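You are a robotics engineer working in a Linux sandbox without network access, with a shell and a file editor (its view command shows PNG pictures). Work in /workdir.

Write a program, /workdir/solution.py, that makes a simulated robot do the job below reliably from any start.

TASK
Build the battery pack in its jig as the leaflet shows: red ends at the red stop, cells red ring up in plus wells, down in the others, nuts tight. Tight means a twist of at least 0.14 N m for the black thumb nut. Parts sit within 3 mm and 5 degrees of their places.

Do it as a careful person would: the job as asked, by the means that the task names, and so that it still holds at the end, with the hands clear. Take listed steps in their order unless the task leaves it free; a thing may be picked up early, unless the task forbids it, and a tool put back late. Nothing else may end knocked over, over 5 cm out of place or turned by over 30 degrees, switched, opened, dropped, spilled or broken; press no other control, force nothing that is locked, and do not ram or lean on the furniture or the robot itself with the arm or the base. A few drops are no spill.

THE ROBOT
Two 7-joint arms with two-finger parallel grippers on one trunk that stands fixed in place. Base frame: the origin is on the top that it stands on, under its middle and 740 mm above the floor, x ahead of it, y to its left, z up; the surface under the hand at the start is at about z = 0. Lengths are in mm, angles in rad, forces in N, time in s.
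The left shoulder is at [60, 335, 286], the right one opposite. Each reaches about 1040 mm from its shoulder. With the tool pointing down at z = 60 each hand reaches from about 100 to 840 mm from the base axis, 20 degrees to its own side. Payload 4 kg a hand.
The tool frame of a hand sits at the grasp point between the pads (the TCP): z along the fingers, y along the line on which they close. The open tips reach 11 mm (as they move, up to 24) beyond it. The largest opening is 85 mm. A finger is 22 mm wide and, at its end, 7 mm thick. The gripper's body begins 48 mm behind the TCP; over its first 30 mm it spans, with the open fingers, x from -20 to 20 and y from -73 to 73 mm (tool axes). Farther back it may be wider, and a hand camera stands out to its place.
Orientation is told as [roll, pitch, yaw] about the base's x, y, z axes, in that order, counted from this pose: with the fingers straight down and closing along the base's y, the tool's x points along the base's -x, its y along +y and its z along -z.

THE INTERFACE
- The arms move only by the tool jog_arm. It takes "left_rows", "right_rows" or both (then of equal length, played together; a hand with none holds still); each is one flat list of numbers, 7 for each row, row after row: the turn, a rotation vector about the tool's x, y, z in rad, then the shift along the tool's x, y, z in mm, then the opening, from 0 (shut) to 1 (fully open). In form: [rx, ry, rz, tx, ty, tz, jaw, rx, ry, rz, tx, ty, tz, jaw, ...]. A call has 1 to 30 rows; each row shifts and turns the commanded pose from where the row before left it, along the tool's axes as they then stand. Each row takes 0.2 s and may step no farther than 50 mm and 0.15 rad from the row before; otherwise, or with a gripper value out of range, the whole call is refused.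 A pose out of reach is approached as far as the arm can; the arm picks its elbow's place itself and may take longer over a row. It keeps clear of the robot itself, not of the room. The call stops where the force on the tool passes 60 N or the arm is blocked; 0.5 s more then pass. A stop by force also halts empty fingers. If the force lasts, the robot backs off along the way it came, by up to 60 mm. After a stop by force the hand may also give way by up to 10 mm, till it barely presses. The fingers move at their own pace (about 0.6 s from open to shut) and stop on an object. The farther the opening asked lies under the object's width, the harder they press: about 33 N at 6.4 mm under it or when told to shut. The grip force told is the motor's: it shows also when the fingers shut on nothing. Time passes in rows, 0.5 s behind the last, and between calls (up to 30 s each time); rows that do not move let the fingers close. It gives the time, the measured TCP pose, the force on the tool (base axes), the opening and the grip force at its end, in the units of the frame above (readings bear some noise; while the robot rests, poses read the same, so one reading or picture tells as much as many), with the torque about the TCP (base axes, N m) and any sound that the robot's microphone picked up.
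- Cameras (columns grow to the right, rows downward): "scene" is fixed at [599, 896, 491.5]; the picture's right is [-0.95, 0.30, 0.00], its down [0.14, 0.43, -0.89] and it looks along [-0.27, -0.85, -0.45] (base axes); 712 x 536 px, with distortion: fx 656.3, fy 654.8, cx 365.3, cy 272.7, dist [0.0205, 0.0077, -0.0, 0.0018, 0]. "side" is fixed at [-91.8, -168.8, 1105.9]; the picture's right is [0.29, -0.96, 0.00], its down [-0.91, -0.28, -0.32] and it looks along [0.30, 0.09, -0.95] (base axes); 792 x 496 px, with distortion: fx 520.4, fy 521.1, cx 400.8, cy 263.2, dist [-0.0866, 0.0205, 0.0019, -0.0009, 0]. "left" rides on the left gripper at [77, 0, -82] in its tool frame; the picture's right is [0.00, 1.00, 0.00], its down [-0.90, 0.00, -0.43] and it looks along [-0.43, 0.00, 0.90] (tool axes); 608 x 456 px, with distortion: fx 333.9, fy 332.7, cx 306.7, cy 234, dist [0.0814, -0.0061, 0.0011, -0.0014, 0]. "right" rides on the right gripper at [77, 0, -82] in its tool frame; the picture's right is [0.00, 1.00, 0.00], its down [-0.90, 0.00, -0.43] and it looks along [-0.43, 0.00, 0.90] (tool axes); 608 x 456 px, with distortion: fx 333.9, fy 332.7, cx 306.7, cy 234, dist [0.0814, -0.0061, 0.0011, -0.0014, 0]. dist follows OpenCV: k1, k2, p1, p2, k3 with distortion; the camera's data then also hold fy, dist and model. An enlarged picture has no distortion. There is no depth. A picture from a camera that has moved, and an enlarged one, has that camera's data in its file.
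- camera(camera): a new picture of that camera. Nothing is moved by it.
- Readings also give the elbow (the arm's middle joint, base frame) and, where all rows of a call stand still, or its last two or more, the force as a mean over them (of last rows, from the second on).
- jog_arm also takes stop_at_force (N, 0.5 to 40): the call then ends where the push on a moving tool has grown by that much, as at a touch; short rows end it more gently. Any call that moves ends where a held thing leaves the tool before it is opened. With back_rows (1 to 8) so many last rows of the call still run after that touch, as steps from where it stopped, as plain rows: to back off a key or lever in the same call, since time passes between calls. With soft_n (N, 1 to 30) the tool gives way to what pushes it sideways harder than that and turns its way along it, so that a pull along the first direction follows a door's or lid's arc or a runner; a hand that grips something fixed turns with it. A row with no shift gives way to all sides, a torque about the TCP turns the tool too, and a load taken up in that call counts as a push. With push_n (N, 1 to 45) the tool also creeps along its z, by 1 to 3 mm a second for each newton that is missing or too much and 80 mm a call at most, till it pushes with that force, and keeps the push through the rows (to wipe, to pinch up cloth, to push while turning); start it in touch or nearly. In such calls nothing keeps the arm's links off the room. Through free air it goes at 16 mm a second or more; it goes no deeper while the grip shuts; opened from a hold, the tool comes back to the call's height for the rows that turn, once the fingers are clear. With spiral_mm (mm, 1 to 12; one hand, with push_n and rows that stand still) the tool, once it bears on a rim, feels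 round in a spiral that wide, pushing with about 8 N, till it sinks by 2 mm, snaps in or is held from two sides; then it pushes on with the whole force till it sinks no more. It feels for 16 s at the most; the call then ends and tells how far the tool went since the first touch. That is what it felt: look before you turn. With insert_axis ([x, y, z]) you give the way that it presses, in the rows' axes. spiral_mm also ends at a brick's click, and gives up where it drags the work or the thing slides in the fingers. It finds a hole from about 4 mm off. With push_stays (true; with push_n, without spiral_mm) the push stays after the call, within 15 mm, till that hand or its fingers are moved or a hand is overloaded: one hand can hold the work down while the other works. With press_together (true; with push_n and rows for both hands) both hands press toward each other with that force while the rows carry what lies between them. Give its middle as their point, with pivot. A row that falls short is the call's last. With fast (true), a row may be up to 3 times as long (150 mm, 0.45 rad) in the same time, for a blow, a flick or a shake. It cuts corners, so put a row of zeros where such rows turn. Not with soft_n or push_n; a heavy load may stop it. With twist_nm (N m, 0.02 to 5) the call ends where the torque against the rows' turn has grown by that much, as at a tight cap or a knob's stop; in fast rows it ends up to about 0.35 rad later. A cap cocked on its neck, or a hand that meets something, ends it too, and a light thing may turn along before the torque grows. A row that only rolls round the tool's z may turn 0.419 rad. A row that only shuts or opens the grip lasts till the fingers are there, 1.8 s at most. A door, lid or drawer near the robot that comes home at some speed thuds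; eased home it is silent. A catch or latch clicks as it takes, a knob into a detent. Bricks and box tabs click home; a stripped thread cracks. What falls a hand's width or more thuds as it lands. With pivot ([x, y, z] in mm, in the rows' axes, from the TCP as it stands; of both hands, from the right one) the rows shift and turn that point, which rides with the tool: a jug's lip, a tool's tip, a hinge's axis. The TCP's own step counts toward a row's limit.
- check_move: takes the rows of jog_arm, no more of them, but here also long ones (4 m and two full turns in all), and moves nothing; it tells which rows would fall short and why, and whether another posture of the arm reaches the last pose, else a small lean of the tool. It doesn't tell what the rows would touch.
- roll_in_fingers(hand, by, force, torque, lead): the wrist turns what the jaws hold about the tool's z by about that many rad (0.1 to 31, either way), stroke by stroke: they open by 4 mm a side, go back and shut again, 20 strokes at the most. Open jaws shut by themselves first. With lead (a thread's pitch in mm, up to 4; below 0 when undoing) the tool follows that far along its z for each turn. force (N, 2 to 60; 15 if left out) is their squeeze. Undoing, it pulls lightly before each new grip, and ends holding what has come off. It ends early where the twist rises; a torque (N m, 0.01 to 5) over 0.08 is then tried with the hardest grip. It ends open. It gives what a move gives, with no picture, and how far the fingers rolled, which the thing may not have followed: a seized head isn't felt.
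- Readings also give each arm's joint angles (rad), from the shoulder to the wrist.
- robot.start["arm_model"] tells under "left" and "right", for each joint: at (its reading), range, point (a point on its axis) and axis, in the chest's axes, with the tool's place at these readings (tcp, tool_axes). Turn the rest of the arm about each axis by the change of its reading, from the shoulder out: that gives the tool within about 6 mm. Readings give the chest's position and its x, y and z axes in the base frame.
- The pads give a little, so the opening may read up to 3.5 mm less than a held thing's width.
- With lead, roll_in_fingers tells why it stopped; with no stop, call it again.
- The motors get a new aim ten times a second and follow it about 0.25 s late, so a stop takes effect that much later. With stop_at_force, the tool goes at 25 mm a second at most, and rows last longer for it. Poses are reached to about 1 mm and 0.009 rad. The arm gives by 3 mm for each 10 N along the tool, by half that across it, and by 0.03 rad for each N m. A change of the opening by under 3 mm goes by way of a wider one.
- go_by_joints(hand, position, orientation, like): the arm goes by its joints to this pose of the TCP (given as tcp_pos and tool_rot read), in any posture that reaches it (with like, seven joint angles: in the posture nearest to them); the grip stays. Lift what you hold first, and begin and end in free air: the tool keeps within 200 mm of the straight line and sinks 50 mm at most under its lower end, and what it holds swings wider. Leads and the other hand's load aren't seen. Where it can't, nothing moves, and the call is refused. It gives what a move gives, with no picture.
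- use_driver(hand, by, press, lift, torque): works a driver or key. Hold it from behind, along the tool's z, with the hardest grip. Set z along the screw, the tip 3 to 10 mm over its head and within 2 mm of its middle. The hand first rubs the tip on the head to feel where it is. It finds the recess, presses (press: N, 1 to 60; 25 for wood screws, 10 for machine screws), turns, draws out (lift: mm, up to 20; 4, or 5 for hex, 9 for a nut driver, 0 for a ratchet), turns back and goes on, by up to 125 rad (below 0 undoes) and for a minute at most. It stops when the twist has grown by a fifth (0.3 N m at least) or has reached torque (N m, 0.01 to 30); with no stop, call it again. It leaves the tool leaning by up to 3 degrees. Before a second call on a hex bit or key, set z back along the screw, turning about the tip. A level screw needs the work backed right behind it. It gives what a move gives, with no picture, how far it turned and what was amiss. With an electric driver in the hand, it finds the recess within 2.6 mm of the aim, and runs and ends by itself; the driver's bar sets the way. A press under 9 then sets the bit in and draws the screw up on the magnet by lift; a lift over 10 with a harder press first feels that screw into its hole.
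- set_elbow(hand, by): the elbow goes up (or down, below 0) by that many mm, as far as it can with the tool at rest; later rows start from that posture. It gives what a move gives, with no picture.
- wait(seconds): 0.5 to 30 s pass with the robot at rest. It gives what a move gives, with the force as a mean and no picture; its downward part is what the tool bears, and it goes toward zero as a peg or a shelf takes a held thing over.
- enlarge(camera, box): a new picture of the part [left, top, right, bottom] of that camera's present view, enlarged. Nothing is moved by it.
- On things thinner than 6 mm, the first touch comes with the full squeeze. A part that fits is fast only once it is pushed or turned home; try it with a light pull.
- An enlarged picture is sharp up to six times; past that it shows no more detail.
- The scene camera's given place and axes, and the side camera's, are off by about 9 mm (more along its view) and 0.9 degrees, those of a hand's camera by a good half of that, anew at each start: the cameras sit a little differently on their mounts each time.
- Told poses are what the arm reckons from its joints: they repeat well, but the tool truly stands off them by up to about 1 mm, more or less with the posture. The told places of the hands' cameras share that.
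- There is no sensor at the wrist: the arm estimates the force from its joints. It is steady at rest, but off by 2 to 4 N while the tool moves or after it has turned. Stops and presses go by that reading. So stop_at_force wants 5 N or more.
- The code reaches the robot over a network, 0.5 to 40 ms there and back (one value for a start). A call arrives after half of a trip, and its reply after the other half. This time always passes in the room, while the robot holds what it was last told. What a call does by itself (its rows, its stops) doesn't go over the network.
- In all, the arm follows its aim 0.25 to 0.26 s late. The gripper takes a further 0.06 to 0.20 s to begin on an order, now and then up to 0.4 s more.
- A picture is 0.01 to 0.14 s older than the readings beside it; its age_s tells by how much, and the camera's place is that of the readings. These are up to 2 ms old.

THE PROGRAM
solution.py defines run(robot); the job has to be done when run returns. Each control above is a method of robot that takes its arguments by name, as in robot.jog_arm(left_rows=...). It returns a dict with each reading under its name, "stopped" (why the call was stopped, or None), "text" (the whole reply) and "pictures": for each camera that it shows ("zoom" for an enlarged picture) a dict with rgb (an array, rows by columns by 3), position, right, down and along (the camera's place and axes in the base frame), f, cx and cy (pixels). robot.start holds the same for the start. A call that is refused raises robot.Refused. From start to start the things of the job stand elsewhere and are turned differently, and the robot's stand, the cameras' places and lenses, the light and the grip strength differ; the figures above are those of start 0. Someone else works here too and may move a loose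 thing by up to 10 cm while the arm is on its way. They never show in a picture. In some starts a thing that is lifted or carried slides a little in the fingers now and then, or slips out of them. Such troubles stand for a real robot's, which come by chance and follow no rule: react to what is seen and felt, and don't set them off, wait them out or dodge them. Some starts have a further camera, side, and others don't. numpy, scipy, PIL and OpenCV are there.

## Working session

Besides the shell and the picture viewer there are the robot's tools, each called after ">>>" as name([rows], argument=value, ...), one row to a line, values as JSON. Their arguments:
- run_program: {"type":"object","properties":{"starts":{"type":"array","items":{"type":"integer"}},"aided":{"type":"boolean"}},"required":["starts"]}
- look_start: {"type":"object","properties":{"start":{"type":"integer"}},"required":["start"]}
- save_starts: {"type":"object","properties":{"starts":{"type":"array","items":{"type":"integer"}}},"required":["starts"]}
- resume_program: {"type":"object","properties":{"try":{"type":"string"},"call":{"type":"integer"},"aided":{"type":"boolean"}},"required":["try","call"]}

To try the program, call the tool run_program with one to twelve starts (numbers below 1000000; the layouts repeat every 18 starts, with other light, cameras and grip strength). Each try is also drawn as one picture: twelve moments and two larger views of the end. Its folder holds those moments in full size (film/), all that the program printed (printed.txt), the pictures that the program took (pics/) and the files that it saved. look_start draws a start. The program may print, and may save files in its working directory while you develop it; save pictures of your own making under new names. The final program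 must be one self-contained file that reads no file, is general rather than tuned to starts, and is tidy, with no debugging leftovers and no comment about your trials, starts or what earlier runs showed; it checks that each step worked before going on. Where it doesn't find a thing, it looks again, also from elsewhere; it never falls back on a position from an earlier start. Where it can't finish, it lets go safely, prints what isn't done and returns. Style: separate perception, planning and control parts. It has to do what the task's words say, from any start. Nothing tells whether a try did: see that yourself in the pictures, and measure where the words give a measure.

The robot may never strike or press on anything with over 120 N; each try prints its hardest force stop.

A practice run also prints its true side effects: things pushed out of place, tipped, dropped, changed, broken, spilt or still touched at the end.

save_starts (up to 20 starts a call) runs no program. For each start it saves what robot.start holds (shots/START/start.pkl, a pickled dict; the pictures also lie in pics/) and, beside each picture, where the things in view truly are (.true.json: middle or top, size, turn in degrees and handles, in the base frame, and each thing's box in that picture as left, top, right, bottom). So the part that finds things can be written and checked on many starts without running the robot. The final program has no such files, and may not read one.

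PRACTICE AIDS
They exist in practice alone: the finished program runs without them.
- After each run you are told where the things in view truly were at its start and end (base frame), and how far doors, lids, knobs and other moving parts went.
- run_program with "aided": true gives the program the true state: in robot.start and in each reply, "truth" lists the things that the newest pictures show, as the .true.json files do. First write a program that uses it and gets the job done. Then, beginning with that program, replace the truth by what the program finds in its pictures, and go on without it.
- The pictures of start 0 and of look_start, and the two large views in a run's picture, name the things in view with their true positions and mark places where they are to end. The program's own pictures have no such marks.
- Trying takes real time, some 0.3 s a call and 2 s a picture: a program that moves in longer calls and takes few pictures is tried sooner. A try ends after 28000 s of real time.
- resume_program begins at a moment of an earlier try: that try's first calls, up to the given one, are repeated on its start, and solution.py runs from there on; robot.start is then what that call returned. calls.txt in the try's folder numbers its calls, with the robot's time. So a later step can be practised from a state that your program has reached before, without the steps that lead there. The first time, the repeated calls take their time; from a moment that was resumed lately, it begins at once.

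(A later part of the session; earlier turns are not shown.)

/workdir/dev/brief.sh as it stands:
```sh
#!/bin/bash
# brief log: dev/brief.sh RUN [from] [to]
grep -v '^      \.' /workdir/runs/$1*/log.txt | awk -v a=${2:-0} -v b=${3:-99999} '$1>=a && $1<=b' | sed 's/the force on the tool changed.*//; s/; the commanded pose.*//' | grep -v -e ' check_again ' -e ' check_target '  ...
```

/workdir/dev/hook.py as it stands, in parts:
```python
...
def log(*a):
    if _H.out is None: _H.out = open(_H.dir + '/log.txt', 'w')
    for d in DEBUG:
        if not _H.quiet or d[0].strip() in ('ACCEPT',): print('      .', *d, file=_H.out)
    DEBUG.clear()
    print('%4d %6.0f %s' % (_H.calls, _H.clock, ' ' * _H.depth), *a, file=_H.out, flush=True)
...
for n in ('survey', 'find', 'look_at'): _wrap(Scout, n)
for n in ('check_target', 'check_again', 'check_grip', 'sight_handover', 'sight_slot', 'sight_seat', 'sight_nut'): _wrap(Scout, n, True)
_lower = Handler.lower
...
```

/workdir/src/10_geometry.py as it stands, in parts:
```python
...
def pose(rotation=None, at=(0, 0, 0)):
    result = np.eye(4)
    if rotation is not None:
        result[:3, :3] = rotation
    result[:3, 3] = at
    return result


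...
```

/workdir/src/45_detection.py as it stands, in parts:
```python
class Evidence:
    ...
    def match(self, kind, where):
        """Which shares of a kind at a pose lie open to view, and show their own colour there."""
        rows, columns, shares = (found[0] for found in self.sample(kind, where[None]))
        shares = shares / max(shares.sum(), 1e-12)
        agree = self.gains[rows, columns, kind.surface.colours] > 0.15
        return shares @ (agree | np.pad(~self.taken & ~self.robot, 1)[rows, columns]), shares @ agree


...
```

```bash
cd /workdir && W=170 dev/brief.sh 016_start19
```

```text
   0      0  survey
  57     87   find leaflet,jig
  57     87     -> None 59s
  57     87  WORLD leaflet@[668.1 111.4  99.7]^0 bin@[681.1 672.   34.9]^0 cell holder@[370.9 379.8   4.1]^0 parts holder@[ 338.9 -207.3    2.5]^0 jig@[360.   90.5   5.9]
  57     87  mounts [-3.1 -1.7 -2.7 -0.1  1.9  8.1] [ -3.   -3.2   5.5 -13.3   5.2   5.5]
  57     87  pick cell frame@[404.2 121.3  17.4]^5 left[406. 121.  35.]/5 op54
  61    125      fit sup 1.00/274 [ 0.2 -0.   0.2 -0.9  1.1  0.1] cam [-0.   0.  -0.1  0.  -0.1 -0. ]
  61    125      -> cell frame@[403.6 121.   17.4]^5
  64    128      fit sup 1.00/579 [ 0.2  0.   0.2 -0.4  0.2  0. ] cam [-0.2 -0.  -0.1 -0.   0.  -0. ]
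  64    128      -> cell frame@[403.9 121.   17.6]^5
  68    133      shut 32.1 of 32.0
  73    138      fit sup 0.98/247 [ 0.4  0.2 -0.3  2.4  0.7  1.1] cam [-0. -0.  0. -0.  0.  0.]
  73    138  set_down left[480. 101.  28.]/0 op46
  86    156  pick cell@[370.  237.1  15.8]^82 left[371. 226.  34.]/37 op43
  90    160      fit sup 0.80/145 [ -0.2   0.6   0.1  17.3 -18.1   4.2] cam [ 0.  -0.  -0.  -0.1 -0.  -0. ]
  90    160      -> cell@[370.3 234.7  18.7]^81
  93    163      fit sup 0.76/294 [  0.   -0.2   0.1   3.6 -30.2   4.9] cam [-0.1  0.  -0.  -0.1  0.1  0.1]
  93    163      -> cell@[370.1 236.6  16.1]^81
  97    168      shut 20.8 of 21.0
 102    173      fit sup 0.59/59 [ -0.9   6.9  -3.7 -11.3   0.4   3.5] cam [ 0. -0.  0.  0. -0. -0.]
 102    173  set_down left[274.  68.  47.]/45 op35
 115    194  pick cell case@[ 163.1 -179.2   26.9]^3 left[ 162. -179.   45.]/3 op54
 119    199      fit sup 0.90/301 [-0.1  0.1  0.3  0.8 -1.7 -0.2] cam [ 0.  -0.  -0.2  0.   0.2 -0. ]
 119    199      -> cell case@[ 162.6 -179.3   26.8]^3
 122    203      fit sup 0.92/614 [-0.3  0.1  0.5 -0.1 -1.9 -0. ] cam [ 0.1 -0.1 -0.2 -0.   0.1  0.1]
 122    203      -> cell case@[ 162.5 -179.2   26.9]^3
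 126    209      shut 32.1 of 32.0
 131    213      fit sup 0.93/288 [ 0.1 -0.2  0.1 -2.2 -0.9 -1.6] cam [ 0.  0. -0.  0. -0.  0.]
 131    213  insert left[360.  90.  48.]/0 op40 the case in the jig
 135    232      fit sup 0.89/276 [-0.3  0.   0.1  4.8  4.7 -0.4] cam [ 0. -0. -0. -0. -0.  0.]
 140    236      fit sup 0.93/686 [-0.  -0.  -0.  -0.4  0.7 -0.1] sup 0.70/201 [-0.  -0.   0.  -1.   0.3 -0. ] cam [-0.   0.2  0.1 -1.  -0.1  0.1]
 144    239      fit sup 0.92/686 [-0.  -0.   0.  -0.3  0.2 -0.2] sup 0.70/218 [ 0.  -0.  -0.  -0.8  0.2  0.1] cam [-0.1  0.2  0.2 -1.  -0.6 -0.1]
 145    243      height over seat 0.7 [-1.9 -1.7 -0.2]
 153    250       fit sup 0.96/832 [ 0.  -0.   0.  -0.1 -0.2 -0. ] sup 0.75/317 [ 0.  -0.  -0.  -0.   0.3 -0.1] cam [ 0.1  0.2  0.  -0.4  0.2  0.4]
 153    250       -> [-0.1 -0.5  0.8 -1.9 -2.1  0.4] 
 153    250  pick cell@[450.7 352.6  40.9]^0 left[451. 353.  76.]/0 op43
 157    254      fit sup 0.85/176 [-0.1  0.2 -0.  -0.5  0.2 -2.6] cam [ 0.  -0.   0.   0.1 -0.   0. ]
 157    254      -> cell@[450.2 351.7  40.6]^0
 160    257      fit sup 0.68/316 [ -0.2   0.    0.1  -1.2   1.7 -18.3] cam [-0.   0.1 -0.   0.3  0.1  0. ]
 160    257      -> cell@[450.2 351.4  40.7]^0
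 164    262      shut 20.8 of 21.0
 169    267      fit sup 0.74/103 [ 0.4  0.4  0.1 11.  -4.2 -0.1] cam [-0. -0. -0. -0.  0. -0.]
 169    267  insert left[360. 154.  81.]/1 op29 a cell, ring up, in well 1
 173    272      fit sup 0.71/98 [ 0.4 -0.1 -0.3  2.1 -5.  -0. ] cam [-0. -0.  0. -0.  0. -0.]
 179    276      fit sup 0.84/254 [ 0.2  0.9  1.6 -4.2 -6.7  0.1] sup 0.94/848 [ 0.7 -0.8  0.4 -1.4  1.5  1.2] cam [ 0.1  0.3 -0.8 -4.3  2.6 -0.4]
 184    278      fit sup 0.85/259 [ 0.2  0.1  0.1 -0.6 -5.6  0. ] sup 0.92/815 [-0.3  0.6  0.6 -2.   1.   0. ] cam [-0.2  0.7 -1.  -3.   3.1 -0.5]
 186    285      height over seat 0.8 [-2.7  0.7 -0.1]
 194    292       fit sup 0.90/163 [-0.6 -0.4  0.6 -3.5 -4.4  0. ] sup 0.93/714 [-0.3 -0.2  0.4  0.3  1.1  4.7] cam [-0.  -0.6  0.4 -2.3 -0.3 -0.2]
 194    292       -> [-0.2  0.   0.7 -4.4  5.8 -4.7] 
 194    292  pick cell@[425.6 425.9  40.6]^0 left[426. 426.  76.]/0 op43
 198    296      fit sup 0.79/163 [ 0.2  0.   0.2 -2.2 -1.9 36.1] cam [-0.  -0.  -0.1  0.1  0.1 -0. ]
 198    296      -> cell@[426.9 425.1  41. ]^1
 201    299      fit sup 0.74/345 [-0.5  0.5  0.1  1.4 -1.6 55.5] cam [-0.1  0.   0.1 -0.1  0.4 -0. ]
 201    299      -> cell@[426.4 425.2  40.6]^0
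 205    304      shut 20.8 of 21.0
 210    308      fit sup 0.85/117 [-0.5  0.6  0.8  1.   9.2  0.1] cam [-0. -0. -0. -0.  0. -0.]
 210    308  insert left[360. 102.  82.]/1 op29 a cell, ring up, in well 3
 215    321      fit sup 0.73/99 [-0.5 -0.6 -1.1  2.6 11.3  0.1] cam [ 0.  0.  0.  0. -0.  0.]
 221    324      fit sup 0.85/239 [-0.6  1.1  2.2 -7.7  3.9 -0.1] sup 0.91/818 [-0.3 -0.1  1.2 -0.8 -0.1  4.8] cam [ 0.1  0.8 -0.6 -4.7  3.   0.7]
 226    327      fit sup 0.88/247 [-0.3 -0.3 -0.6  1.9  5.2  0. ] sup 0.88/807 [-0.   0.1  0.5  0.7 -1.  -2.1] cam [-0.4  0.1 -1.3 -3.   1.9 -0.6]
 227    333      height over seat 0.4 [1.2 0.7 2. ]
 235    340       fit sup 0.89/171 [ 0.1 -0.2  0.9 -3.  -4.  -0.1] sup 0.88/852 [-0.1 -0.   1.   1.4 -0.4  2.1] cam [-0.4  0.5 -0.2 -2.9  0.4  1.3]
 235    340       -> [-0.2 -0.2  0.4 -4.7  3.7 -2.1] 
 235    340  pick cell@[379.6 432.7  45. ]^0 left[380. 433.  80.]/0 op43
 239    345      fit sup 0.68/133 [-0.4  0.1 -0.1  0.2  4.8 20.4] cam [ 0. -0.  0. -0. -0. -0.]
 239    345      -> cell@[379.3 432.5  45.9]^0
 242    347      fit sup 0.49/220 [-0.2 -0.  -0.  -1.5  1.7 33. ] cam [-0.  0.  0. -0. -0.  0.]
 242    347      -> cell@[380.1 431.8  41.6]^0
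 246    354      shut 21.3 of 21.0
 251    358      fit sup 0.86/125 [-1.1  0.3 -0.1 -6.7 13.9  0.1] cam [ 0.  0.  0.  0. -0.  0.]
 251    358  insert left[360.  52.  83.]/1 op29 a cell, ring up, in well 5
 256    374      fit sup 0.71/103 [-0.5 -0.4 -1.3  5.4 11.2  0.2] cam [ 0.  0.  0.  0. -0.  0.]
 262    377      fit sup 0.81/244 [-0.5  0.4  0.9 -4.3  9.4 -0. ] sup 0.90/575 [ 0.1 -0.4  0.2 -0.8 -1.8  2.1] cam [-0.1 -0.1 -1.8  1.3  2.1 -0.1]
 267    380      fit sup 0.83/243 [-0.5  0.1  0.5 -2.6 10.4 -0.1] sup 0.94/551 [ 0.   0.2  0.5  1.2 -1.   1. ] cam [ 0.6  0.  -1.   0.7  3.7  0.3]
 268    386      height over seat 0.7 [3.1 0.1 1.6]
 276    392       fit sup 0.90/164 [ 0.1 -0.3  0.5  2.5  1.9  0. ] sup 0.90/822 [-0.1 -0.3  0.3  0.3 -0.1 -1.4] cam [-0.4  0.4 -0.2 -1.7  1.6 -0.7]
 276    392       -> [-0.  -0.2  0.6  0.9 -3.4  1.4] 
 276    392  pick cell@[259.3  60.   35. ]^0 left[259.  60.  70.]/0 op43
 280    396      fit sup 0.88/184 [ 0.   0.1 -0.  -0.2  0.3 -4. ] cam [-0.  -0.   0.   0.  -0.1  0. ]
 280    396      -> cell@[259.   59.9  35. ]^0
 283    400      fit sup 0.73/348 [-0.1 -0.1 -0.1  0.2  2.4 24.2] cam [-0.1  0.1  0.2 -0.  -0.3 -0.1]
 283    400      -> cell@[259.1  59.7  34.9]^0
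 287    405      shut 21.3 of 21.0
 292    409      fit sup 0.70/98 [-0.7  0.1 -0.6 10.8  9.6  0.1] cam [ 0. -0.  0. -0. -0.  0.]
 292    409  hand_over left[420. -40. 215.]/90 op37
 298    435      fit sup 0.83/125 [-0.1 -0.7 -0.3  4.  -0.  -0.3] cam [ 0.  0.  0. -0. -0.  0.]
 301    436      fit sup 0.85/396 [-0.1  0.2  0.1  0.5 -0.   1. ] cam [-1.1 -0.  -1.7 -5.3 -0.3  0. ]
 301    436      -> [  419.7  -109.4   217.2 -1471.9  -601.1  -623.3] 
 305    442      shut 21.3 of 21.0
 308    445  insert right[360. 128.  83.]/0 op29 a cell, ring down, in well 2
 318    474      fit sup 0.86/208 [ -0.    2.6   2.3 -40.1  -0.2  -0.1] cam [-0. -0. -0.  0.  0. -0.]
 324    477      fit sup 0.83/399 [-0.1 -2.5 -1.8 31.8  1.5  0. ] sup 0.87/1033 [0.1 1.1 1.8 1.6 0.2 1.9] cam [0.4 1.1 0.8 1.5 1.3 1. ]
 329    480      fit sup 0.83/319 [-0.   0.1  0.2  2.3  1.4 -0. ] sup 0.82/1090 [ 0.1 -0.   2.1  1.   2.8 -0.5] cam [1.1 1.2 1.2 2.3 1.9 0.5]
 330    487      height over seat -0.6 [-0.8 -0.8  1.4]
 338    493       fit sup 0.94/166 [-0.2 -0.4 -0.8  2.8 -9.2 -0. ] sup 0.84/995 [-0.  -0.6  1.7  1.5  0.4 -1.2] cam [ 0.8  0.6  0.5  0.5  1.6 -0. ]
 338    493       -> [ 0.3 -0.   0.5 -6.8  2.2 -1.2] 
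 338    493  pick cell@[472.2 533.9  10.5]^90 left[472. 534.  27.]/0 op43
 342    499      fit sup 0.85/153 [-0.   0.3  0.3 -0.4 -0.  -0.4] cam [ 0.  -0.  -0.3  0.5  0.   0. ]
 342    499      -> cell@[471.9 533.4  10.8]^90
 345    502      fit sup 0.85/341 [0.1 0.3 0.7 0.  0.  1.6] cam [-0.1 -0.  -0.4  0.4  0.2 -0.1]
 345    502      -> cell@[472.1 533.5  11.2]^90
 349    507      shut 20.8 of 21.0
 354    512      fit sup 0.83/129 [ -0.4  -1.    0.1 -10.1  -0.1  -8.6] cam [ 0.  0. -0.  0. -0.  0.]
 354    512  hand_over left[500.  35. 198.]/51 op37
 359    524      fit sup 0.90/142 [ 0.2 -0.6 -0.2  1.8 -1.3 -1.1] cam [-0.  0.  0. -0. -0. -0.]
 362    525      fit sup 0.89/355 [-0.1  0.2 -0.1  4.1 -1.7 -1.4] cam [-0.9  0.7 -1.3 -8.5 -0.2  0.1]
 362    525      -> [  501.5    -0.3   217.5 -1821.7 -1823.   -652.2] 
 366    531      shut 20.8 of 21.0
 369    535  insert right[360.  79.  84.]/0 op29 a cell, ring down, in well 4
 376    550      fit sup 0.83/194 [  0.1   2.7   0.6 -37.3  -4.4   0.2] cam [-0. -0. -0. -0.  0. -0.]
 382    553      fit sup 0.86/378 [-0.1 -2.9 -2.2 37.3 -1.7 -0.1] sup 0.88/1053 [ 0.  -0.4  1.7  0.4  0.1 -1.3] cam [ 0.4  0.3  1.1  1.3 -0.3 -1. ]
 387    556      fit sup 0.82/284 [-0.1  0.2  0.1 -3.3 -5.   0. ] sup 0.84/1026 [-0.1  0.1  1.8  0.8  0.7  0.3] cam [ 0.4  0.2  0.9  2.2  0.8 -0.8]
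 389    564      height over seat -0.6 [-0.1  0.5  1.5]
 397    570       fit sup 0.92/168 [ -0.2  -0.3  -1.1   4.3 -10.9  -0. ] sup 0.84/1064 [ 0.1 -0.4  1.1 -0.2  0.7 -0.2] cam [ 0.8  0.1  0.1  0.5  1.2 -0.7]
 397    570       -> [  0.   -0.3   0.5 -10.9   5.3  -0.2] 
 397    570  pick cell@[303.8 532.6  35.4]^0 left[304. 533.  70.]/0 op43
 401    576      fit sup 0.92/190 [ 0.   0.2  0.  -0.4  0.6 24. ] cam [-0.  -0.  -0.   0.1 -0.1 -0. ]
 401    576      -> cell@[303.8 532.   35. ]^0
 404    578      fit sup 0.73/346 [ 0.   0.  -0.  -0.5  0.6 58.8] cam [-0.  0.  0.  0.  0. -0.]
 404    578      -> cell@[303.9 532.   35. ]^0
 408    584      shut 20.8 of 21.0
 413    589      fit sup 0.85/117 [-0.6 -0.2 -1.1 11.5 10.6  0.1] cam [ 0. -0.  0. -0. -0.  0.]
 413    589  hand_over left[500.  70. 280.]/90 op37
 418    605      fit sup 0.48/67 [ -0.    1.    0.2 -85.4  23.3  48.6] cam [ 0. -0. -0.  0. -0.  0.]
 421    607      fit sup 0.83/372 [-0.   0.1  0.1 -2.4  0.  -1.2] cam [ 0.5 -1.4 -0.9 -0.7 -0.2  0.1]
 421    607      -> [  499.8     1.1   280.9 -1474.2  -610.1  -611.1] 
 425    612      shut 20.8 of 21.0
 428    616  insert right[361.  28.  84.]/0 op29 a cell, ring down, in well 6
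 433    626      fit sup 0.86/207 [ -0.1   4.9   3.7 -35.6  -7.5   0.2] cam [ 0. -0. -0.  0.  0.  0.]
 433    626  SETBACK the cell has slid in the fingers | insert < deliver
 433    626  insert right[360.  33.  80.]/2 op29 a cell, ring down, in well 6
 437    648      fit sup 0.83/193 [  0.5   3.4  -1.6 -43.1   5.2  -0.5] cam [-0. -0.  0. -0.  0.  0.]
 443    651      fit sup 0.90/396 [ 0.1  0.2 -0.3 -1.2  5.5 -0.3] sup 0.91/923 [ 0.  -0.8  1.9  1.9  0.3 -0.8] cam [ 0.4  0.1  0.8 -2.3  2.1  1.7]
 448    654      fit sup 0.90/389 [ 0.1  0.1 -0.1 -1.1  4.6 -0. ] sup 0.90/903 [ 0.4  0.2  1.7  1.8 -0.1 -0.3] cam [ 0.7  0.1  0.3 -2.1  2.1  0.9]
 450    662      height over seat -0.7 [-1.3  0.1  0.3]
 458    668       fit sup 0.99/178 [-0.  -0.2  0.3 -0.  -0.1 -0. ] sup 0.79/613 [-0.  -0.1  0.2  0.2 -0.5  0.4] cam [ 0.3  0.3  0.3 -1.2  0.8  0. ]
 458    668       -> [ -0.    0.4   0.2   1.3 -18.2  -0.3] 
 458    668  pick cell frame@[480.8 100.2   9.7]^0 right[481. 100.  27.]/0 op54
 463    680      fit sup 1.00/272 [ 0.1 -0.5  0.4  0.6  0.  -0.3] cam [-0.   0.  -0.4 -0.5 -0.   0. ]
 463    680      -> cell frame@[480.7 100.8  10. ]^0
 466    683      fit sup 1.00/584 [ 0.1 -0.7  0.7  1.   0.1 -0.1] cam [-0.2  0.1 -0.4 -0.3  0.3  0.1]
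 466    683      -> cell frame@[481.  100.6  10.2]^0
 470    689      shut 32.1 of 32.0
 475    693      fit sup 0.98/255 [ 0.3 -0.3 -0.3  0.9 -4.   5.2] cam [-0.  0.  0.  0.  0.  0.]
 475    693  insert right[361.  91.  97.]/0 op40 the frame
 480    702      fit sup 0.93/241 [ 0.1  0.5  0.1  0.5 -3.6  6.7] cam [-0. -0. -0. -0.  0. -0.]
 485    705      fit sup 0.91/447 [-0.   0.  -0.1  0.3 -1.1  5.2] sup 0.90/590 [-0.8 -0.5  1.1 -0.2 -0.   4.3] cam [ 0.4 -0.3  0.9  1.5  0.3  1.9]
 489    708      fit sup 0.91/451 [-0.   0.   0.   0.4  0.2  5.1] sup 0.91/614 [-0.  -0.1  1.  -0.3 -0.1  0.3] cam [ 0.4 -0.3  0.7  1.3  0.5  2.1]
 492    718      height over seat -0.2 [-1.2 -0.4 -1.7]
 500    724       fit sup 0.89/551 [ 0.4  0.6 -0.3  0.1  2.3  2. ] sup 0.90/351 [ 0.3  0.5  1.2 -0.6  1.1 -3.9] cam [ 0.2 -0.3  0.8  0.5 -2.2 -0.4]
 500    724       -> [ 0.1 -0.  -0.4  1.2 -0.4  5.9] 
 500    724  pick cell link@[534.4 232.7   6.3]^0 left[534. 233.  31.]/0 op34
 504    732      fit sup 0.90/200 [ 0.   0.   0.  -0.2  0.4  0.5] cam [-0.  -0.  -0.   0.  -0.1 -0. ]
 504    732      -> cell link@[533.6 233.6   6.2]^0
 507    735      fit sup 0.87/396 [-0.5  1.3  0.1 -0.2  0.6  0. ] cam [-0.   0.  -0.1  0.  -0.   0.2]
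 507    735      -> cell link@[533.7 233.5   6.3]^0
 511    740      shut 11.9 of 12.0
 516    744      fit sup 0.90/81 [  0.5  -0.7  -0.3 -16.7   5.1   5.6] cam [-0. -0.  0.  0.  0.  0.]
 516    744  insert left[359. 140. 115.]/1 op20 link 1
 521    760      fit sup 0.89/87 [  0.1  -0.7   0.4 -22.    3.8   2.6] cam [-0.  0. -0.  0.  0.  0.]
 527    762      fit sup 0.87/154 [-0.2  0.3 -0.3 12.6  4.  18. ] sup 0.92/830 [ 0.2  0.2  0.4 -0.1  0.8  2.1] cam [-0.3 -0.  -0.7 -3.8 -0.4 -0.5]
 532    766      fit sup 0.81/138 [-0.1 -0.   0.  -3.3  0.8  5.5] sup 0.79/749 [-0.1  0.1  0.   0.9  1.2 -0. ] cam [ 0.  -0.3 -0.1  1.1  0.4 -0.4]
 534    771      height over seat 0.3 [-0.8  0.9  0.4]
 542    777       fit sup 0.91/67 [ 0.  -0.5 -0.3 -5.4 12.1 -8. ] sup 0.88/682 [ 0.2  0.2  0.4  0.8  0.3 -2.5] cam [ 1.1 -1.5  1.6 -1.4 -2.8 -0.2]
 542    777       -> [-0.9  0.1  0.  14.3  3.8 -5.6] 
 542    777  pick cell link@[189.8 108.1   6.1]^0 right[190. 108.  31.]/0 op34
 548    788      fit sup 0.79/175 [-0.6 -0.8  0.1  0.5  0.3  0.1] cam [ 0.   0.  -0.1 -0.1 -0.1 -0. ]
 548    788      -> cell link@[190.2 107.9  -1.1]^176
 548    788  SETBACK the cell link lies otherwise than it seemed | renewed < pick < fetch
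 548    788  pick cell link@[244.6 270.6  12.2]^16 right[241. 265.  36.]/16 op34
 553    795      fit sup 0.91/135 [  0.2   0.6  -0.1  53.7 -25.8   5. ] cam [-0.  -0.   0.1 -0.  -0.  -0. ]
 553    795      -> cell link@[244.  269.8  11.7]^20
 556    798      fit sup 0.89/343 [ 0.   0.1 -0.3 33.2  1.8  1.4] cam [ 0.  -0.  -0.1 -0.  -0.3  0.2]
 556    798      -> cell link@[243.9 269.8  11.9]^19
 560    804      shut 11.9 of 12.0
 565    808      fit sup 0.84/76 [  0.4  -0.5   0.1 -15.7  11.9   7.8] cam [-0. -0. -0.  0.  0. -0.]
 565    808  insert right[360.  90. 115.]/1 op20 link 2
 570    818      fit sup 0.88/82 [ 0.3  0.1  0.1 11.2 17.4  3.4] cam [-0. -0. -0. -0.  0. -0.]
 576    821      fit sup 0.76/136 [-0.1  0.  -0.   0.8  4.5 -2. ] sup 0.86/800 [-0.   0.   0.  -0.1  0.3 -0. ] cam [ 0.2  0.2 -0.2 -0.8  0.8  0.1]
 581    825      fit sup 0.83/157 [ -0.7   0.1   0.1 -13.1  21.6 -17.4] sup 0.87/771 [-0.2  0.   1.   0.8 -0.1 -0.1] cam [ 0.7  0.4  0.  -0.2 -0.3 -1.3]
 583    830      height over seat -0.1 [1.4 0.3 2. ]
 591    836       fit sup 0.87/69 [ 0.1  0.2  0.2 -0.  -6.7 -0. ] sup 0.80/801 [-0.1  0.1  0.2  0.   1.3  0.1] cam [-0.1 -0.3  0.8  1.  -1.7 -1.1]
 591    836       -> [  0.8  -0.3   0.1 -16.8  -0.8  14. ] 
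 591    836  pick pack cover@[197.4  -5.3  13.9]^0 right[197.  -5.  29.]/0 op61
 595    842      fit sup 1.00/249 [-0.5  0.2  0.6 -0.3 -0.6 -1. ] cam [ 0.  -0.  -0.6  0.3  0.6  0. ]
 595    842      -> pack cover@[197.2  -5.5  14.2]^0
 598    846      fit sup 1.00/534 [-0.7  0.3  1.1  0.4  0.5 -0.5] cam [ 0.1  0.  -0.7  0.1  0.3 -0. ]
 598    846      -> pack cover@[197.1  -5.5  14.8]^0
 602    851      shut 39.7 of 39.0
 607    856      fit sup 0.98/231 [-0.   0.1  0.9  2.7 -3.3  5.7] cam [-0. -0. -0. -0.  0. -0.]
 607    856  set_down right[480.  59.  28.]/0 op53
 622    877  look_at cell link@[192.2 109.9  -0.9]^174
 626    880      fit sup 0.81/147 [  0.3   0.   -0.1  55.7 -81.8  31.4] cam [-0.  -0.   0.1 -0.1 -0.  -0. ]
 626    880      -> cell link@[191.4 107.7   7.2]^6
 626    880  SETBACK no hand can take the cell link | fetch
 626    880  pick cell link@[191.4 107.7   7.2]^6 right[190. 110.  32.]/6 op34
 630    888      fit sup 0.90/133 [-0.4 -0.3 -0.2 -1.  -0.8  2.4] cam [0.  0.  0.2 0.1 0.3 0. ]
 630    888      -> cell link@[190.1 107.2   6. ]^0
 633    891      fit sup 0.83/339 [ -0.6  -0.4  -0.3  -3.3 -12.7   0. ] cam [ 0.1 -0.1  0.1 -0.3 -0.2  0.2]
 633    891      -> cell link@[190.  107.3   5.9]^1
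 637    896      shut 11.9 of 12.0
 642    901      fit sup 0.82/78 [  0.9   1.    0.7  10.2 -12.5  -4. ] cam [ 0. -0. -0. -0. -0.  0.]
 642    901  insert right[360.  40. 113.]/1 op20 link 3
 647    912      fit sup 0.92/88 [ 0.5  0.4 -0.2  9.4 -7.6  1.3] cam [-0. -0.  0. -0.  0. -0.]
 653    915      fit sup 0.85/156 [-0.   0.   0.   0.4  0.6 -3. ] sup 0.76/720 [-0.1  0.1  0.1  0.6  0.8  0.1] cam [-0.1  0.2  0.   0.   0.   0.7]
 658    919      fit sup 0.84/152 [-0.2  0.1  0.1 -8.1  3.4 -3.4] sup 0.85/812 [ 0.4  0.1  1.2 -0.9  0.4 -0.9] cam [ 1.1  0.4  1.1  1.2 -0.6 -1.6]
 660    924      height over seat -0.1 [0.5 1.2 2. ]
 668    930       fit sup 0.87/65 [-0.   0.2  0.2  0.   1.3 -0.2] sup 0.80/613 [-0.1  0.1  0.2  0.2  0.8  0.2] cam [-0.   0.2  0.7 -0.  -1.4 -0.4]
 668    930       -> [ 0.4 -0.5  0.1 -7.9  0.3  1.7] 
 668    930  pick balance board@[ 305.8 -205.9   21. ]^1 left[ 305. -206.   38.]/1 op54
 673    941      fit sup 0.91/328 [ 0.1  0.6  0.   0.6 -0.1  0.1] cam [-0.  -0.  -0.  -0.2  0.   0. ]
 673    941      -> balance board@[ 305.9 -205.9   19.6]^0
 676    944      fit sup 0.92/602 [ 0.1  0.6  0.1  1.6 -0.3  0.4] cam [ 0.   0.1 -0.1 -0.3  0.  -0.1]
 676    944      -> balance board@[ 305.8 -206.    19.6]^0
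 680    949      shut 32.1 of 32.0
 685    953      fit sup 0.94/236 [  0.4  -0.4   0.3   8.2 -17.3  -4.7] cam [-0.  0. -0.  0.  0.  0.]
 685    953  insert left[361.  92. 116.]/1 op40 the balance board
 689    961      fit sup 0.96/238 [  0.2   0.1   0.    3.6 -18.9  -6.1] cam [-0. -0.  0. -0.  0.  0.]
 694    964      fit sup 0.89/426 [  0.2   0.   -0.6 -10.6 -27.4  -4.6] sup 0.93/488 [-0.3 -1.4 -0.   0.7  0.4  2.5] cam [ 0.1 -0.3 -0.8 -2.2 -2.2  2.2]
 698    967      fit sup 0.90/428 [  0.2   0.    0.1   0.2 -28.1  -4.8] sup 0.92/470 [0.  0.2 0.2 0.3 0.3 0.2] cam [ 0.1 -0.1 -0.7 -2.3 -1.7  1.6]
 700    974      height over seat -0.5 [-3.1 -2.1 -0.5]
 708    979       fit sup 0.93/576 [  0.   -0.1  -0.4   4.2 -17.4  -4.7] sup 0.94/428 [ 0.  -0.1  0.6  0.7  0.6  0.3] cam [-0.2 -0.3 -0.5 -1.  -2.8  1.7]
 708    979       -> [ -0.    0.   -0.8 -17.7  -3.7  -5. ] 
 708    979  pick pack cover@[479.3  59.8  14.1]^0 left[479.  60.  29.]/0 op61
 713    987      fit sup 1.00/245 [ 0.  -0.3  0.4  0.5  0.   0.1] cam [-0.   0.  -0.4 -0.5 -0.   0. ]
 713    987      -> pack cover@[479.5  58.9  14.1]^0
 716    990      fit sup 1.00/521 [ 0.  -0.5  0.7 -0.9  0.1 -0.1] cam [-0.1  0.1 -0.4  0.1  0.1  0.1]
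 716    990      -> pack cover@[479.7  58.6  14.4]^0
 720    996      shut 39.2 of 39.0
 725   1000      fit sup 0.99/226 [ 0.2 -0.4  1.   6.4 10.9 -3.1] cam [-0.  0. -0. -0.  0.  0.]
 725   1000  insert left[360.  91. 118.]/1 op47 the cover
 729   1007      fit sup 0.98/225 [ 0.2  0.4 -0.3  5.1 -4.3 -0.7] cam [-0. -0.  0. -0.  0.  0.]
 734   1010      fit sup 0.98/451 [ 0.1 -0.2  0.2 -3.9  0.4 -2.6] sup 0.89/397 [-0.3 -0.4  1.3  1.   0.9 -2.6] cam [ 0.1 -0.3  1.  -4.  -1.5  1.2]
 738   1013      fit sup 0.98/449 [ 0.1 -0.1  0.1 -2.1 -1.  -2.9] sup 0.89/395 [-0.6  0.2  1.1  0.8  1.4 -2.2] cam [-0.9 -0.6  0.9 -4.3 -1.9 -1.5]
 742   1016      fit sup 0.99/454 [ 0.1  0.1 -0.2  2.1 -0.1 -4. ] sup 0.91/405 [0.2 0.  1.1 1.  1.4 0.5] cam [-1.  -0.6  0.5 -3.3 -2.  -1.3]
 744   1022      height over seat -0.3 [-0.4  0.4  1.6]
 752   1028       fit sup 0.98/549 [ 0.4  0.8 -1.   1.   0.6  2.9] sup 0.91/373 [0.6 0.3 0.8 0.6 0.5 1.3] cam [ 0.   0.1  0.1 -3.3 -1.5  1. ]
 752   1028       -> [ 0.5  0.1 -0.6  1.5 -1.4  1.6] 
 752   1028  pick thumb nut@[147.4 356.4   5.6]^0 right[154. 352.  29.]/30 op42
 755   1040   REFUSED go_by_joints it found no way there; nothing moved
 757   1042   REFUSED go_by_joints it found no way there; nothing moved
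 759   1043   REFUSED go_by_joints it found no way there; nothing moved
 761   1044   REFUSED go_by_joints it found no way there; nothing moved
 765   1047     ! jog_arm None {'right hand out of reach, approached as far as the arm can': "row 1 (row 1: the arm would meet the robot's body; short by 5.0 mm and 0.0 r
 765   1047  SETBACK the right arm was stopped on its way | travel < pick < fetch
 765   1047  pick thumb nut@[147.4 356.4   5.6]^0 right[155. 356.  29.]/30 op42
 770   1053      fit sup 0.87/93 [ -0.2   0.1  -0.    0.2  -0.1 -50.8] cam [ 0.  -0.   0.  -0.   0.1  0. ]
 770   1053      -> thumb nut@[146.5 356.9   5.4]^0
 773   1056      fit sup 0.84/197 [ -0.1   0.    0.    0.1  -0.4 -54.7] cam [ 0.2  0.2 -0.   0.2 -0.2 -0.2]
 773   1056      -> thumb nut@[146.4 356.5   5.4]^0
 777   1061      shut 18.4 of 20.0
 782   1066      fit sup 1.00/74 [-0.9  0.4  1.4  9.  -5.3  0.1] cam [-0. -0. -0. -0. -0.  0.]
 782   1066  set_down right[241.  68.  29.]/30 op34
 795   1084  pick thumb nut@[239.9  63.    5.4]^0 right[240.  63.  27.]/0 op42
 799   1089      fit sup 0.83/85 [ 0.1 -0.3  0.   0.1 -0.1 -0. ] cam [-0.  0. -0. -0.  0. -0.]
 799   1089      -> thumb nut@[240.1  62.7   5.4]^0
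 802   1092      fit sup 0.82/188 [-0.  -0.2 -0.   0.3 -0.2  0.4] cam [ 0.  0.  0. -0.  0. -0.]
 802   1092      -> thumb nut@[240.   62.6   5.4]^0
 806   1096      shut 20.0 of 20.0
 811   1101      fit sup 0.95/76 [  0.1  -0.1  -0.3  38.  -22.6   0.1] cam [-0.  0.  0.  0.  0. -0.]
 811   1101  insert right[360. 176. 138.]/2 op28 the nut at the red end
 815   1109      fit sup 0.91/73 [ 0.6  0.1 -0.   6.2 -1.1 -0.1] cam [-0. -0.  0. -0.  0. -0.]
 821   1112      fit sup 0.91/138 [ 0.  -0.  -0.   0.4 -1.8  0.1] sup 0.82/650 [-0.1  0.4  0.1 -3.3  0.4 -0.6] cam [ 0.6  0.4  0.3  0.2  0.8 -1.2]
 826   1117      fit sup 0.95/144 [ 0.   0.   0.   0.1 -1.7  0.1] sup 0.79/566 [-0.1  0.  -0.1  0.5  1.  -0.3] cam [ 0.7  0.   0.4  1.2  1.6 -0.8]
 831   1124      fit sup 0.97/148 [ 0.   0.   0.   1.3 -2.4  0. ] sup 0.80/577 [-0.1  0.  -0.1  0.6  0.8 -0.4] cam [ 0.6 -0.   0.3  0.9  1.3 -0.7]
 832   1131      height over seat 3.4 [0.8 0.4 0.3]
 841   1138       fit sup 0.86/115 [-0.   0.8  0.6 38.  -9.7  0. ] sup 0.81/731 [-0.1  0.8  0.3 -1.6  1.4 -1.8] cam [ 2.   1.4  1.5  2.9  1.  -1.6]
 841   1138       -> [ -0.3   0.    3.2  -9.1 -40.7   1.9] 
 841   1138  pick thumb nut@[ 72.9 239.5   5.5]^0 right[ 78. 234.  29.]/30 op42
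 846   1152      fit sup 0.86/89 [-0.1  0.1 -0.  -0.1 -0.2 44.6] cam [ 0.  -0.   0.   0.   0.1 -0. ]
 846   1152      -> thumb nut@[ 71.8 239.6   5.4]^0
 849   1155      fit sup 0.81/187 [ -0.3   0.3  -0.1  -0.3  -0.5 -51.7] cam [-0.  -0.1  0.1 -0.1  0.2  0.2]
 849   1155      -> thumb nut@[ 71.9 239.8   5.4]^0
 853   1160      shut 20.0 of 20.0
 858   1165      fit sup 1.00/78 [-0.1  0.9  0.9 -5.1 -1.2  0. ] cam [-0. -0. -0. -0.  0.  0.]
 858   1165  set_down right[483.  72.  28.]/30 op34
 871   1180  pick thumb nut@[480.8  79.8   5.4]^0 right[481.  80.  26.]/0 op42
 875   1184      fit sup 0.64/58 [-0.   0.2 -0.1 28.2 -5.4 46.5] cam [ 0. -0.  0.  0.  0. -0.]
 875   1184      -> thumb nut@[479.9  79.8   5.4]^0
 878   1187      fit sup 0.86/197 [-0.4  0.2 -0.1  0.1 -0.2  0.4] cam [ 0.   0.   0.1  0.1  0.1 -0. ]
 878   1187      -> thumb nut@[479.9  79.7   5.4]^0
 882   1192      shut 20.0 of 20.0
 887   1196      fit sup 0.72/56 [  3.5  -0.9   7.2  58.3 131.8  -0. ] cam [-0. -0. -0. -0.  0.  0.]
 887   1196  set_down right[475.  97.  26.]/8 op34
 900   1213  pick thumb nut@[477.5  99.1   5.4]^0 right[477.  99.  27.]/0 op42
 904   1216      fit sup 0.87/92 [-0.3 -0.   0.  -0.1 -0.1  7.6] cam [ 0.  0. -0.  0.  0. -0.]
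 904   1216      -> thumb nut@[477.4  99.1   5.4]^0
 907   1218      fit sup 0.90/208 [-0.2 -0.1 -0.  -0.1 -0.2  4.7] cam [ 0.   0.1  0.   0.2 -0.  -0.1]
 907   1218      -> thumb nut@[477.3  98.9   5.4]^0
 911   1223      shut 20.0 of 20.0
 916   1228      fit sup 0.79/62 [  0.1   0.4   0.6 -12.9  25.9   0.1] cam [ 0. -0. -0. -0. -0.  0.]
 916   1228  insert right[361.   5. 134.]/2 op28 the nut at the white end
 921   1238      fit sup 1.00/79 [  0.1  -0.5  -1.4  59.5 -11.9  -0.5] cam [-0.  0.  0.  0.  0. -0.]
 927   1241      fit sup 0.92/120 [ -0.   -0.2  -0.2 -17.6   1.6   0. ] sup 0.90/767 [-0.3  2.6  1.8 -1.8  2.9 -3.4] cam [ 0.2  0.6  2.9  2.7 -3.4 -2.6]
 932   1245      fit sup 0.93/123 [ 0.1  0.2  0.2 -3.7 -3.6  0. ] sup 0.91/730 [ 0.  -0.8  1.6 -1.2  3.  -0.4] cam [-0.2  0.2  2.6  1.5 -4.4 -1.9]
 937   1248      fit sup 0.94/124 [ 0.1  0.1  0.1  0.8 -3.5 -0. ] sup 0.92/735 [ 0.2 -0.1  1.4 -1.3  3.1  0. ] cam [-0.1 -0.   2.5  2.2 -4.6 -2.2]
 938   1252      height over seat 4.0 [-0.2  1.3  1.6]
 946   1259       fit sup 0.59/79 [ 0.5  0.8  0.5 11.3 -1.  -0.1] sup 0.84/317 [-0.  -0.   0.1 -0.5  0.3 -0.2] cam [ 0.4 -0.2  0.5  0.3 -0.2 -1.4]
 946   1259       -> [  4.9  -1.6   5.4   7.9 -18.8   1.4] 
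 953   1273       fit sup 0.59/40 [ -0.    0.1  -0.7   5.2 -26.1  -0. ] sup 0.96/435 [ 0.1 -0.1  0.2  1.3  2.3 -1. ] cam [0. 0. 0. 0. 0. 0.]
 953   1273       -> [ -0.1   0.2   4.1 -49.5 -13.5  -0.9] 3s
 955   1281  END [] cpu 194
```

View /workdir/runs/016_start19/film.png

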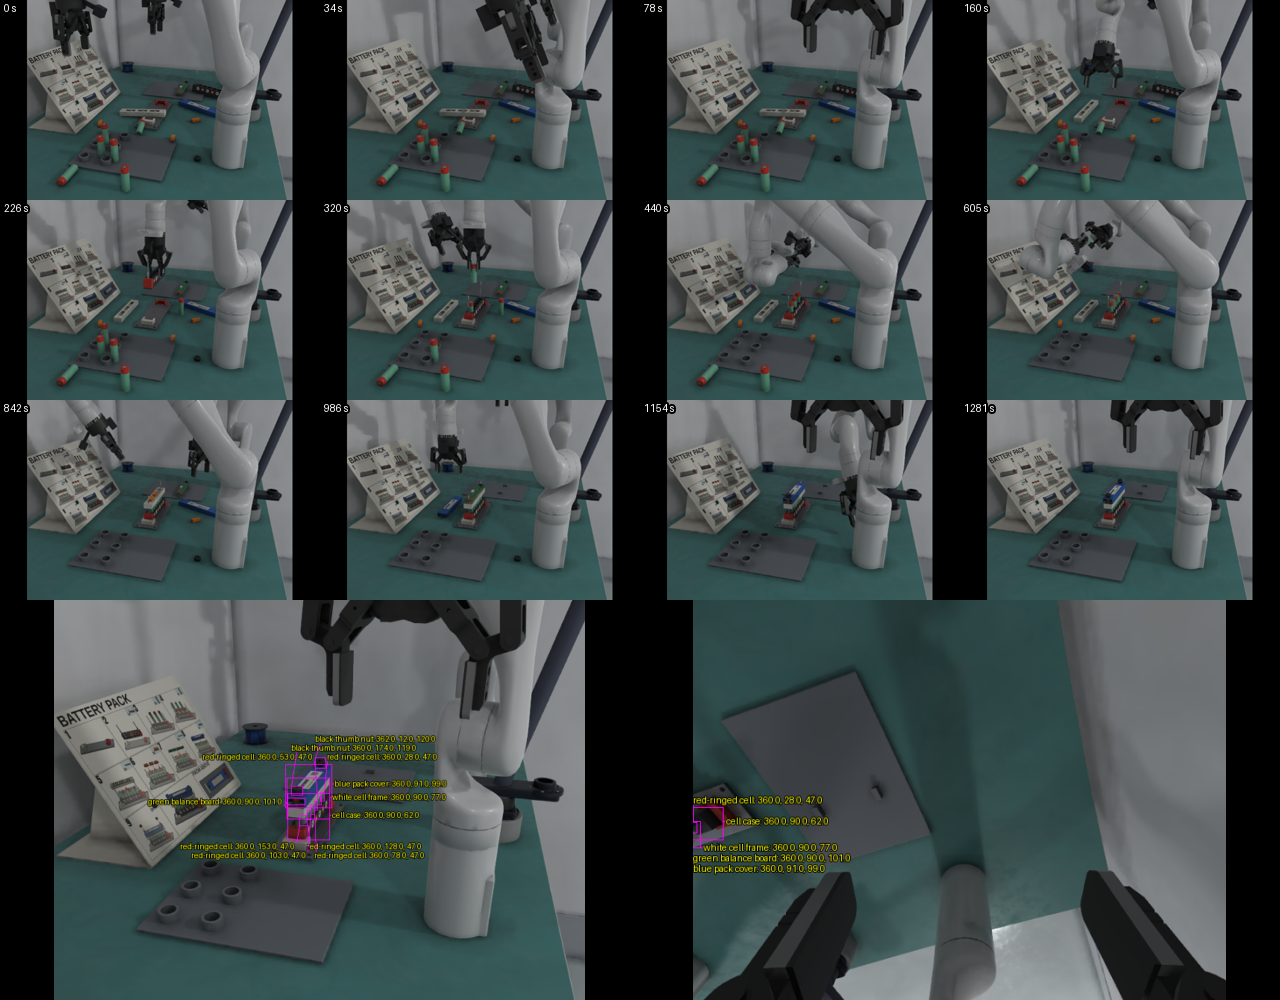

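```bash
cd /workdir && cat dev/ov.py; python3 dev/ov.py 016_start19 937 946 953 548 && echo ok
```

```text
# python3 dev/ov.py RUN call call ... : stack overlays into tmp/a.png
import sys,glob,cv2,numpy as np
d=sys.argv[1] if sys.argv[1][0]=='/' else glob.glob(f'/workdir/runs/{sys.argv[1]}*')[0]
tiles=[]
for c in sys.argv[2:]:
    c,*which=c.split(':')
    im=cv2.imread(sorted(glob.glob(f'{d}/o{int(c):04d}_*.jpg'))[0]); n=round(im.shape[1]/608); w=im.shape[1]//n
    for k in (map(int,which[0]) if which else range(n)):
        t=cv2.resize(im[:,k*w:(k+1)*w],(608,454)); cv2.putText(t,f'{c}:{k}',(4,16),0,.55,(0,0,255),2); tiles.append(t)
cols=3 if len(tiles)!=4 else 2; cols=min(cols,len(tiles))
tiles+=[tiles[0]*0]*(-len(tiles)%cols)
M=np.vstack([np.hstack(tiles[i:i+cols]) for i in range(0,len(tiles),cols)])
if M.shape[1]>1500: M=cv2.resize(M,None,fx=.8,fy=.8,interpolation=cv2.INTER_AREA)
cv2.imwrite('/workdir/tmp/a.png',M)
ok
```

View /workdir/tmp/a.png

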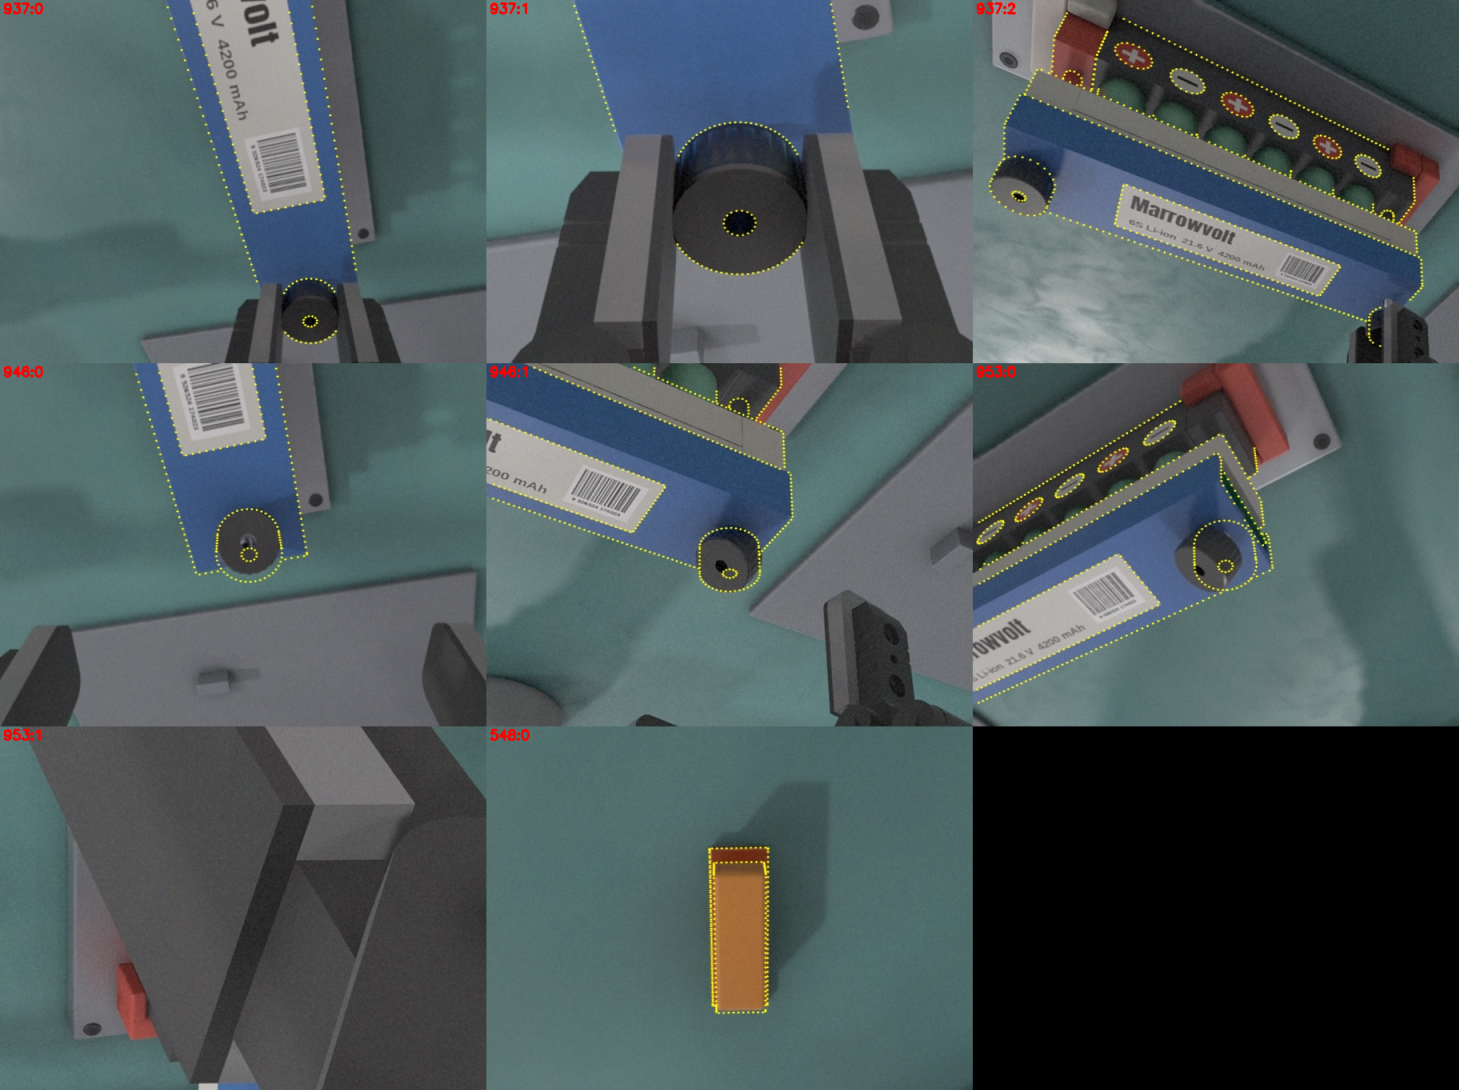

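```bash
cd /workdir && cat > dev/odd.py <<'P'
# python3 dev/odd.py RUN : only the notable lines of a log
import sys,re,glob
for d in sorted(glob.glob(f'/workdir/runs/{sys.argv[1]}*')):
    print('==',d.split('/')[-1]); ctx=''; step=''; seq=[]
    def flush():
        global seq
        if seq: print('     ',' '.join(seq)); seq=[]
    for l in open(d+'/log.txt',errors='replace'):
        m=re.match(r' *(\d+) +(\d+) +(.*)',l)
        if not m:
            if not l.startswith('      .'): print(l.rstrip()[:200])
            continue
        c,t,s=m.groups(); w=s.split()[0] if s.split() else ''
        if w in('pick','insert','set_down','hand_over','tighten','find','look_at'):
            step=s; k=re.match(r'pick (?:\w+ )*(\w+)@.*\^(\d+) (.).*/(\d+) op',s)
            seq.append(f"{k[1]}{'^'+k[2] if int(k[2])>8 else ''}:{k[3]}{'/'+k[4] if int(k[4])>8 else ''}" if k else {'insert':'>','set_down':'DOWN','hand_over':'H','tighten':'T'}.get(w,w)); continue
        if w.startswith(('check_','sight_')): ctx=w; continue
        odd=w in('SETBACK','END') or (w=='!' and 'changed by as much' not in s)
        if w=='fit':
            sups=[float(x) for x in re.findall(r'sup ([\d.]+)',s)]; v=[[float(x) for x in q.split()] for q in re.findall(r'\[(.*?)\]',s)]
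            odd=min(sups)<0.62 or any(max(map(abs,q[:3]))>3.5 for q in v)
        if w=='height':
            h=float(s.split()[3]); odd=abs(h-3.3*('nut' in step))>(0.5 if 'nut' in step else 1.3) or 'nut' in step
        if w=='->' and ctx=='sight_seat':
            q=re.findall(r'\[(.*?)\]',s); v=[float(x) for x in q[0].split()] if q else None
            odd=not v or max(abs(v[0]),abs(v[1]))>1.3 or (abs(v[2])>1.5 and 'nut' not in step)
        if odd:
            flush(); s=re.sub(r'; the commanded pose.*?(\{|$)',' ',s).replace('hand out of reach, approached as far as the arm can','')
            print(c,t,f'({ctx})' if w in('fit','->') else '',re.sub(r' +',' ',s)[:210],('| '+step[:70]) if w=='SETBACK' else '')
P
python3 dev/odd.py 016_start24; grep -a -A3 "sight_seat.*nut" runs/015_start*/log.txt | grep -a " fit" | sed 's/.*fit//' | cut -c1-20 | tr '\n' ' '
```

```text
== 016_start24
      find frame:l DOWN case:r > cell:r > cell:r
187 275 (check_again) fit sup 0.44/201 [ -0.2 0. 0.1 0.6 1. -86.7] cam [ 0. -0.1 -0. -0.2 -0.1 -0.1] 
      > cell:l > cell:l H > cell:r H > cell:r/15 H > frame:l > link:l > link:l > link^13:l/13 > board:r > cover^9:r/9 > nut:l/30 DOWN nut:l >
775 1042  height over seat 3.2 [-0.9 0.1 0.3] 
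      nut:r/30 DOWN nut:r
827 1111  SETBACK the thumb nut has to be taken in another way | pick < fetch | pick thumb nut@[ 500.4 -100.4    5.4]^0 right[ 500. -100.   27.]/0 op4
      nut^18:l/18 >
867 1170  height over seat 2.6 [-1.3 0.4 1.2] 
878 1185  END [] cpu 191 
 sup 0.85/112 [ 0.4   sup 0.90/120 [  0.2  sup 0.87/58 [-0.1    sup 0.94/63 [-0.1 -  sup 0.89/41 [  0.5   sup 0.93/41 [-0.1    sup 0.92/59 [  0.5   sup 0.89/47 [-0.2    sup 0.94/49 [ 0.8    sup 0.86/113 [-0.1   sup 0.81/108 [ 0.    sup 0.84/56 [ 0.6    sup 0.89/41 [  0.8   sup 0.92/46 [ -0.2   sup 0.84/37 [  0.    sup 0.94/48 [  0.3   sup 0.81/43 [ 0.9    sup 0.96/48 [-0.9 -  sup 0.87/45 [ 0.8    sup 0.87/41 [-0.2    sup 0.81/38 [ 0.5    sup 0.88/45 [ 0.1    sup 0.92/46 [ 0.3    sup 0.88/46 [ 0.5    sup 0.92/61 [ 1.2    sup 0.82/40 [-0.     sup 0.86/42 [-0.4   
```

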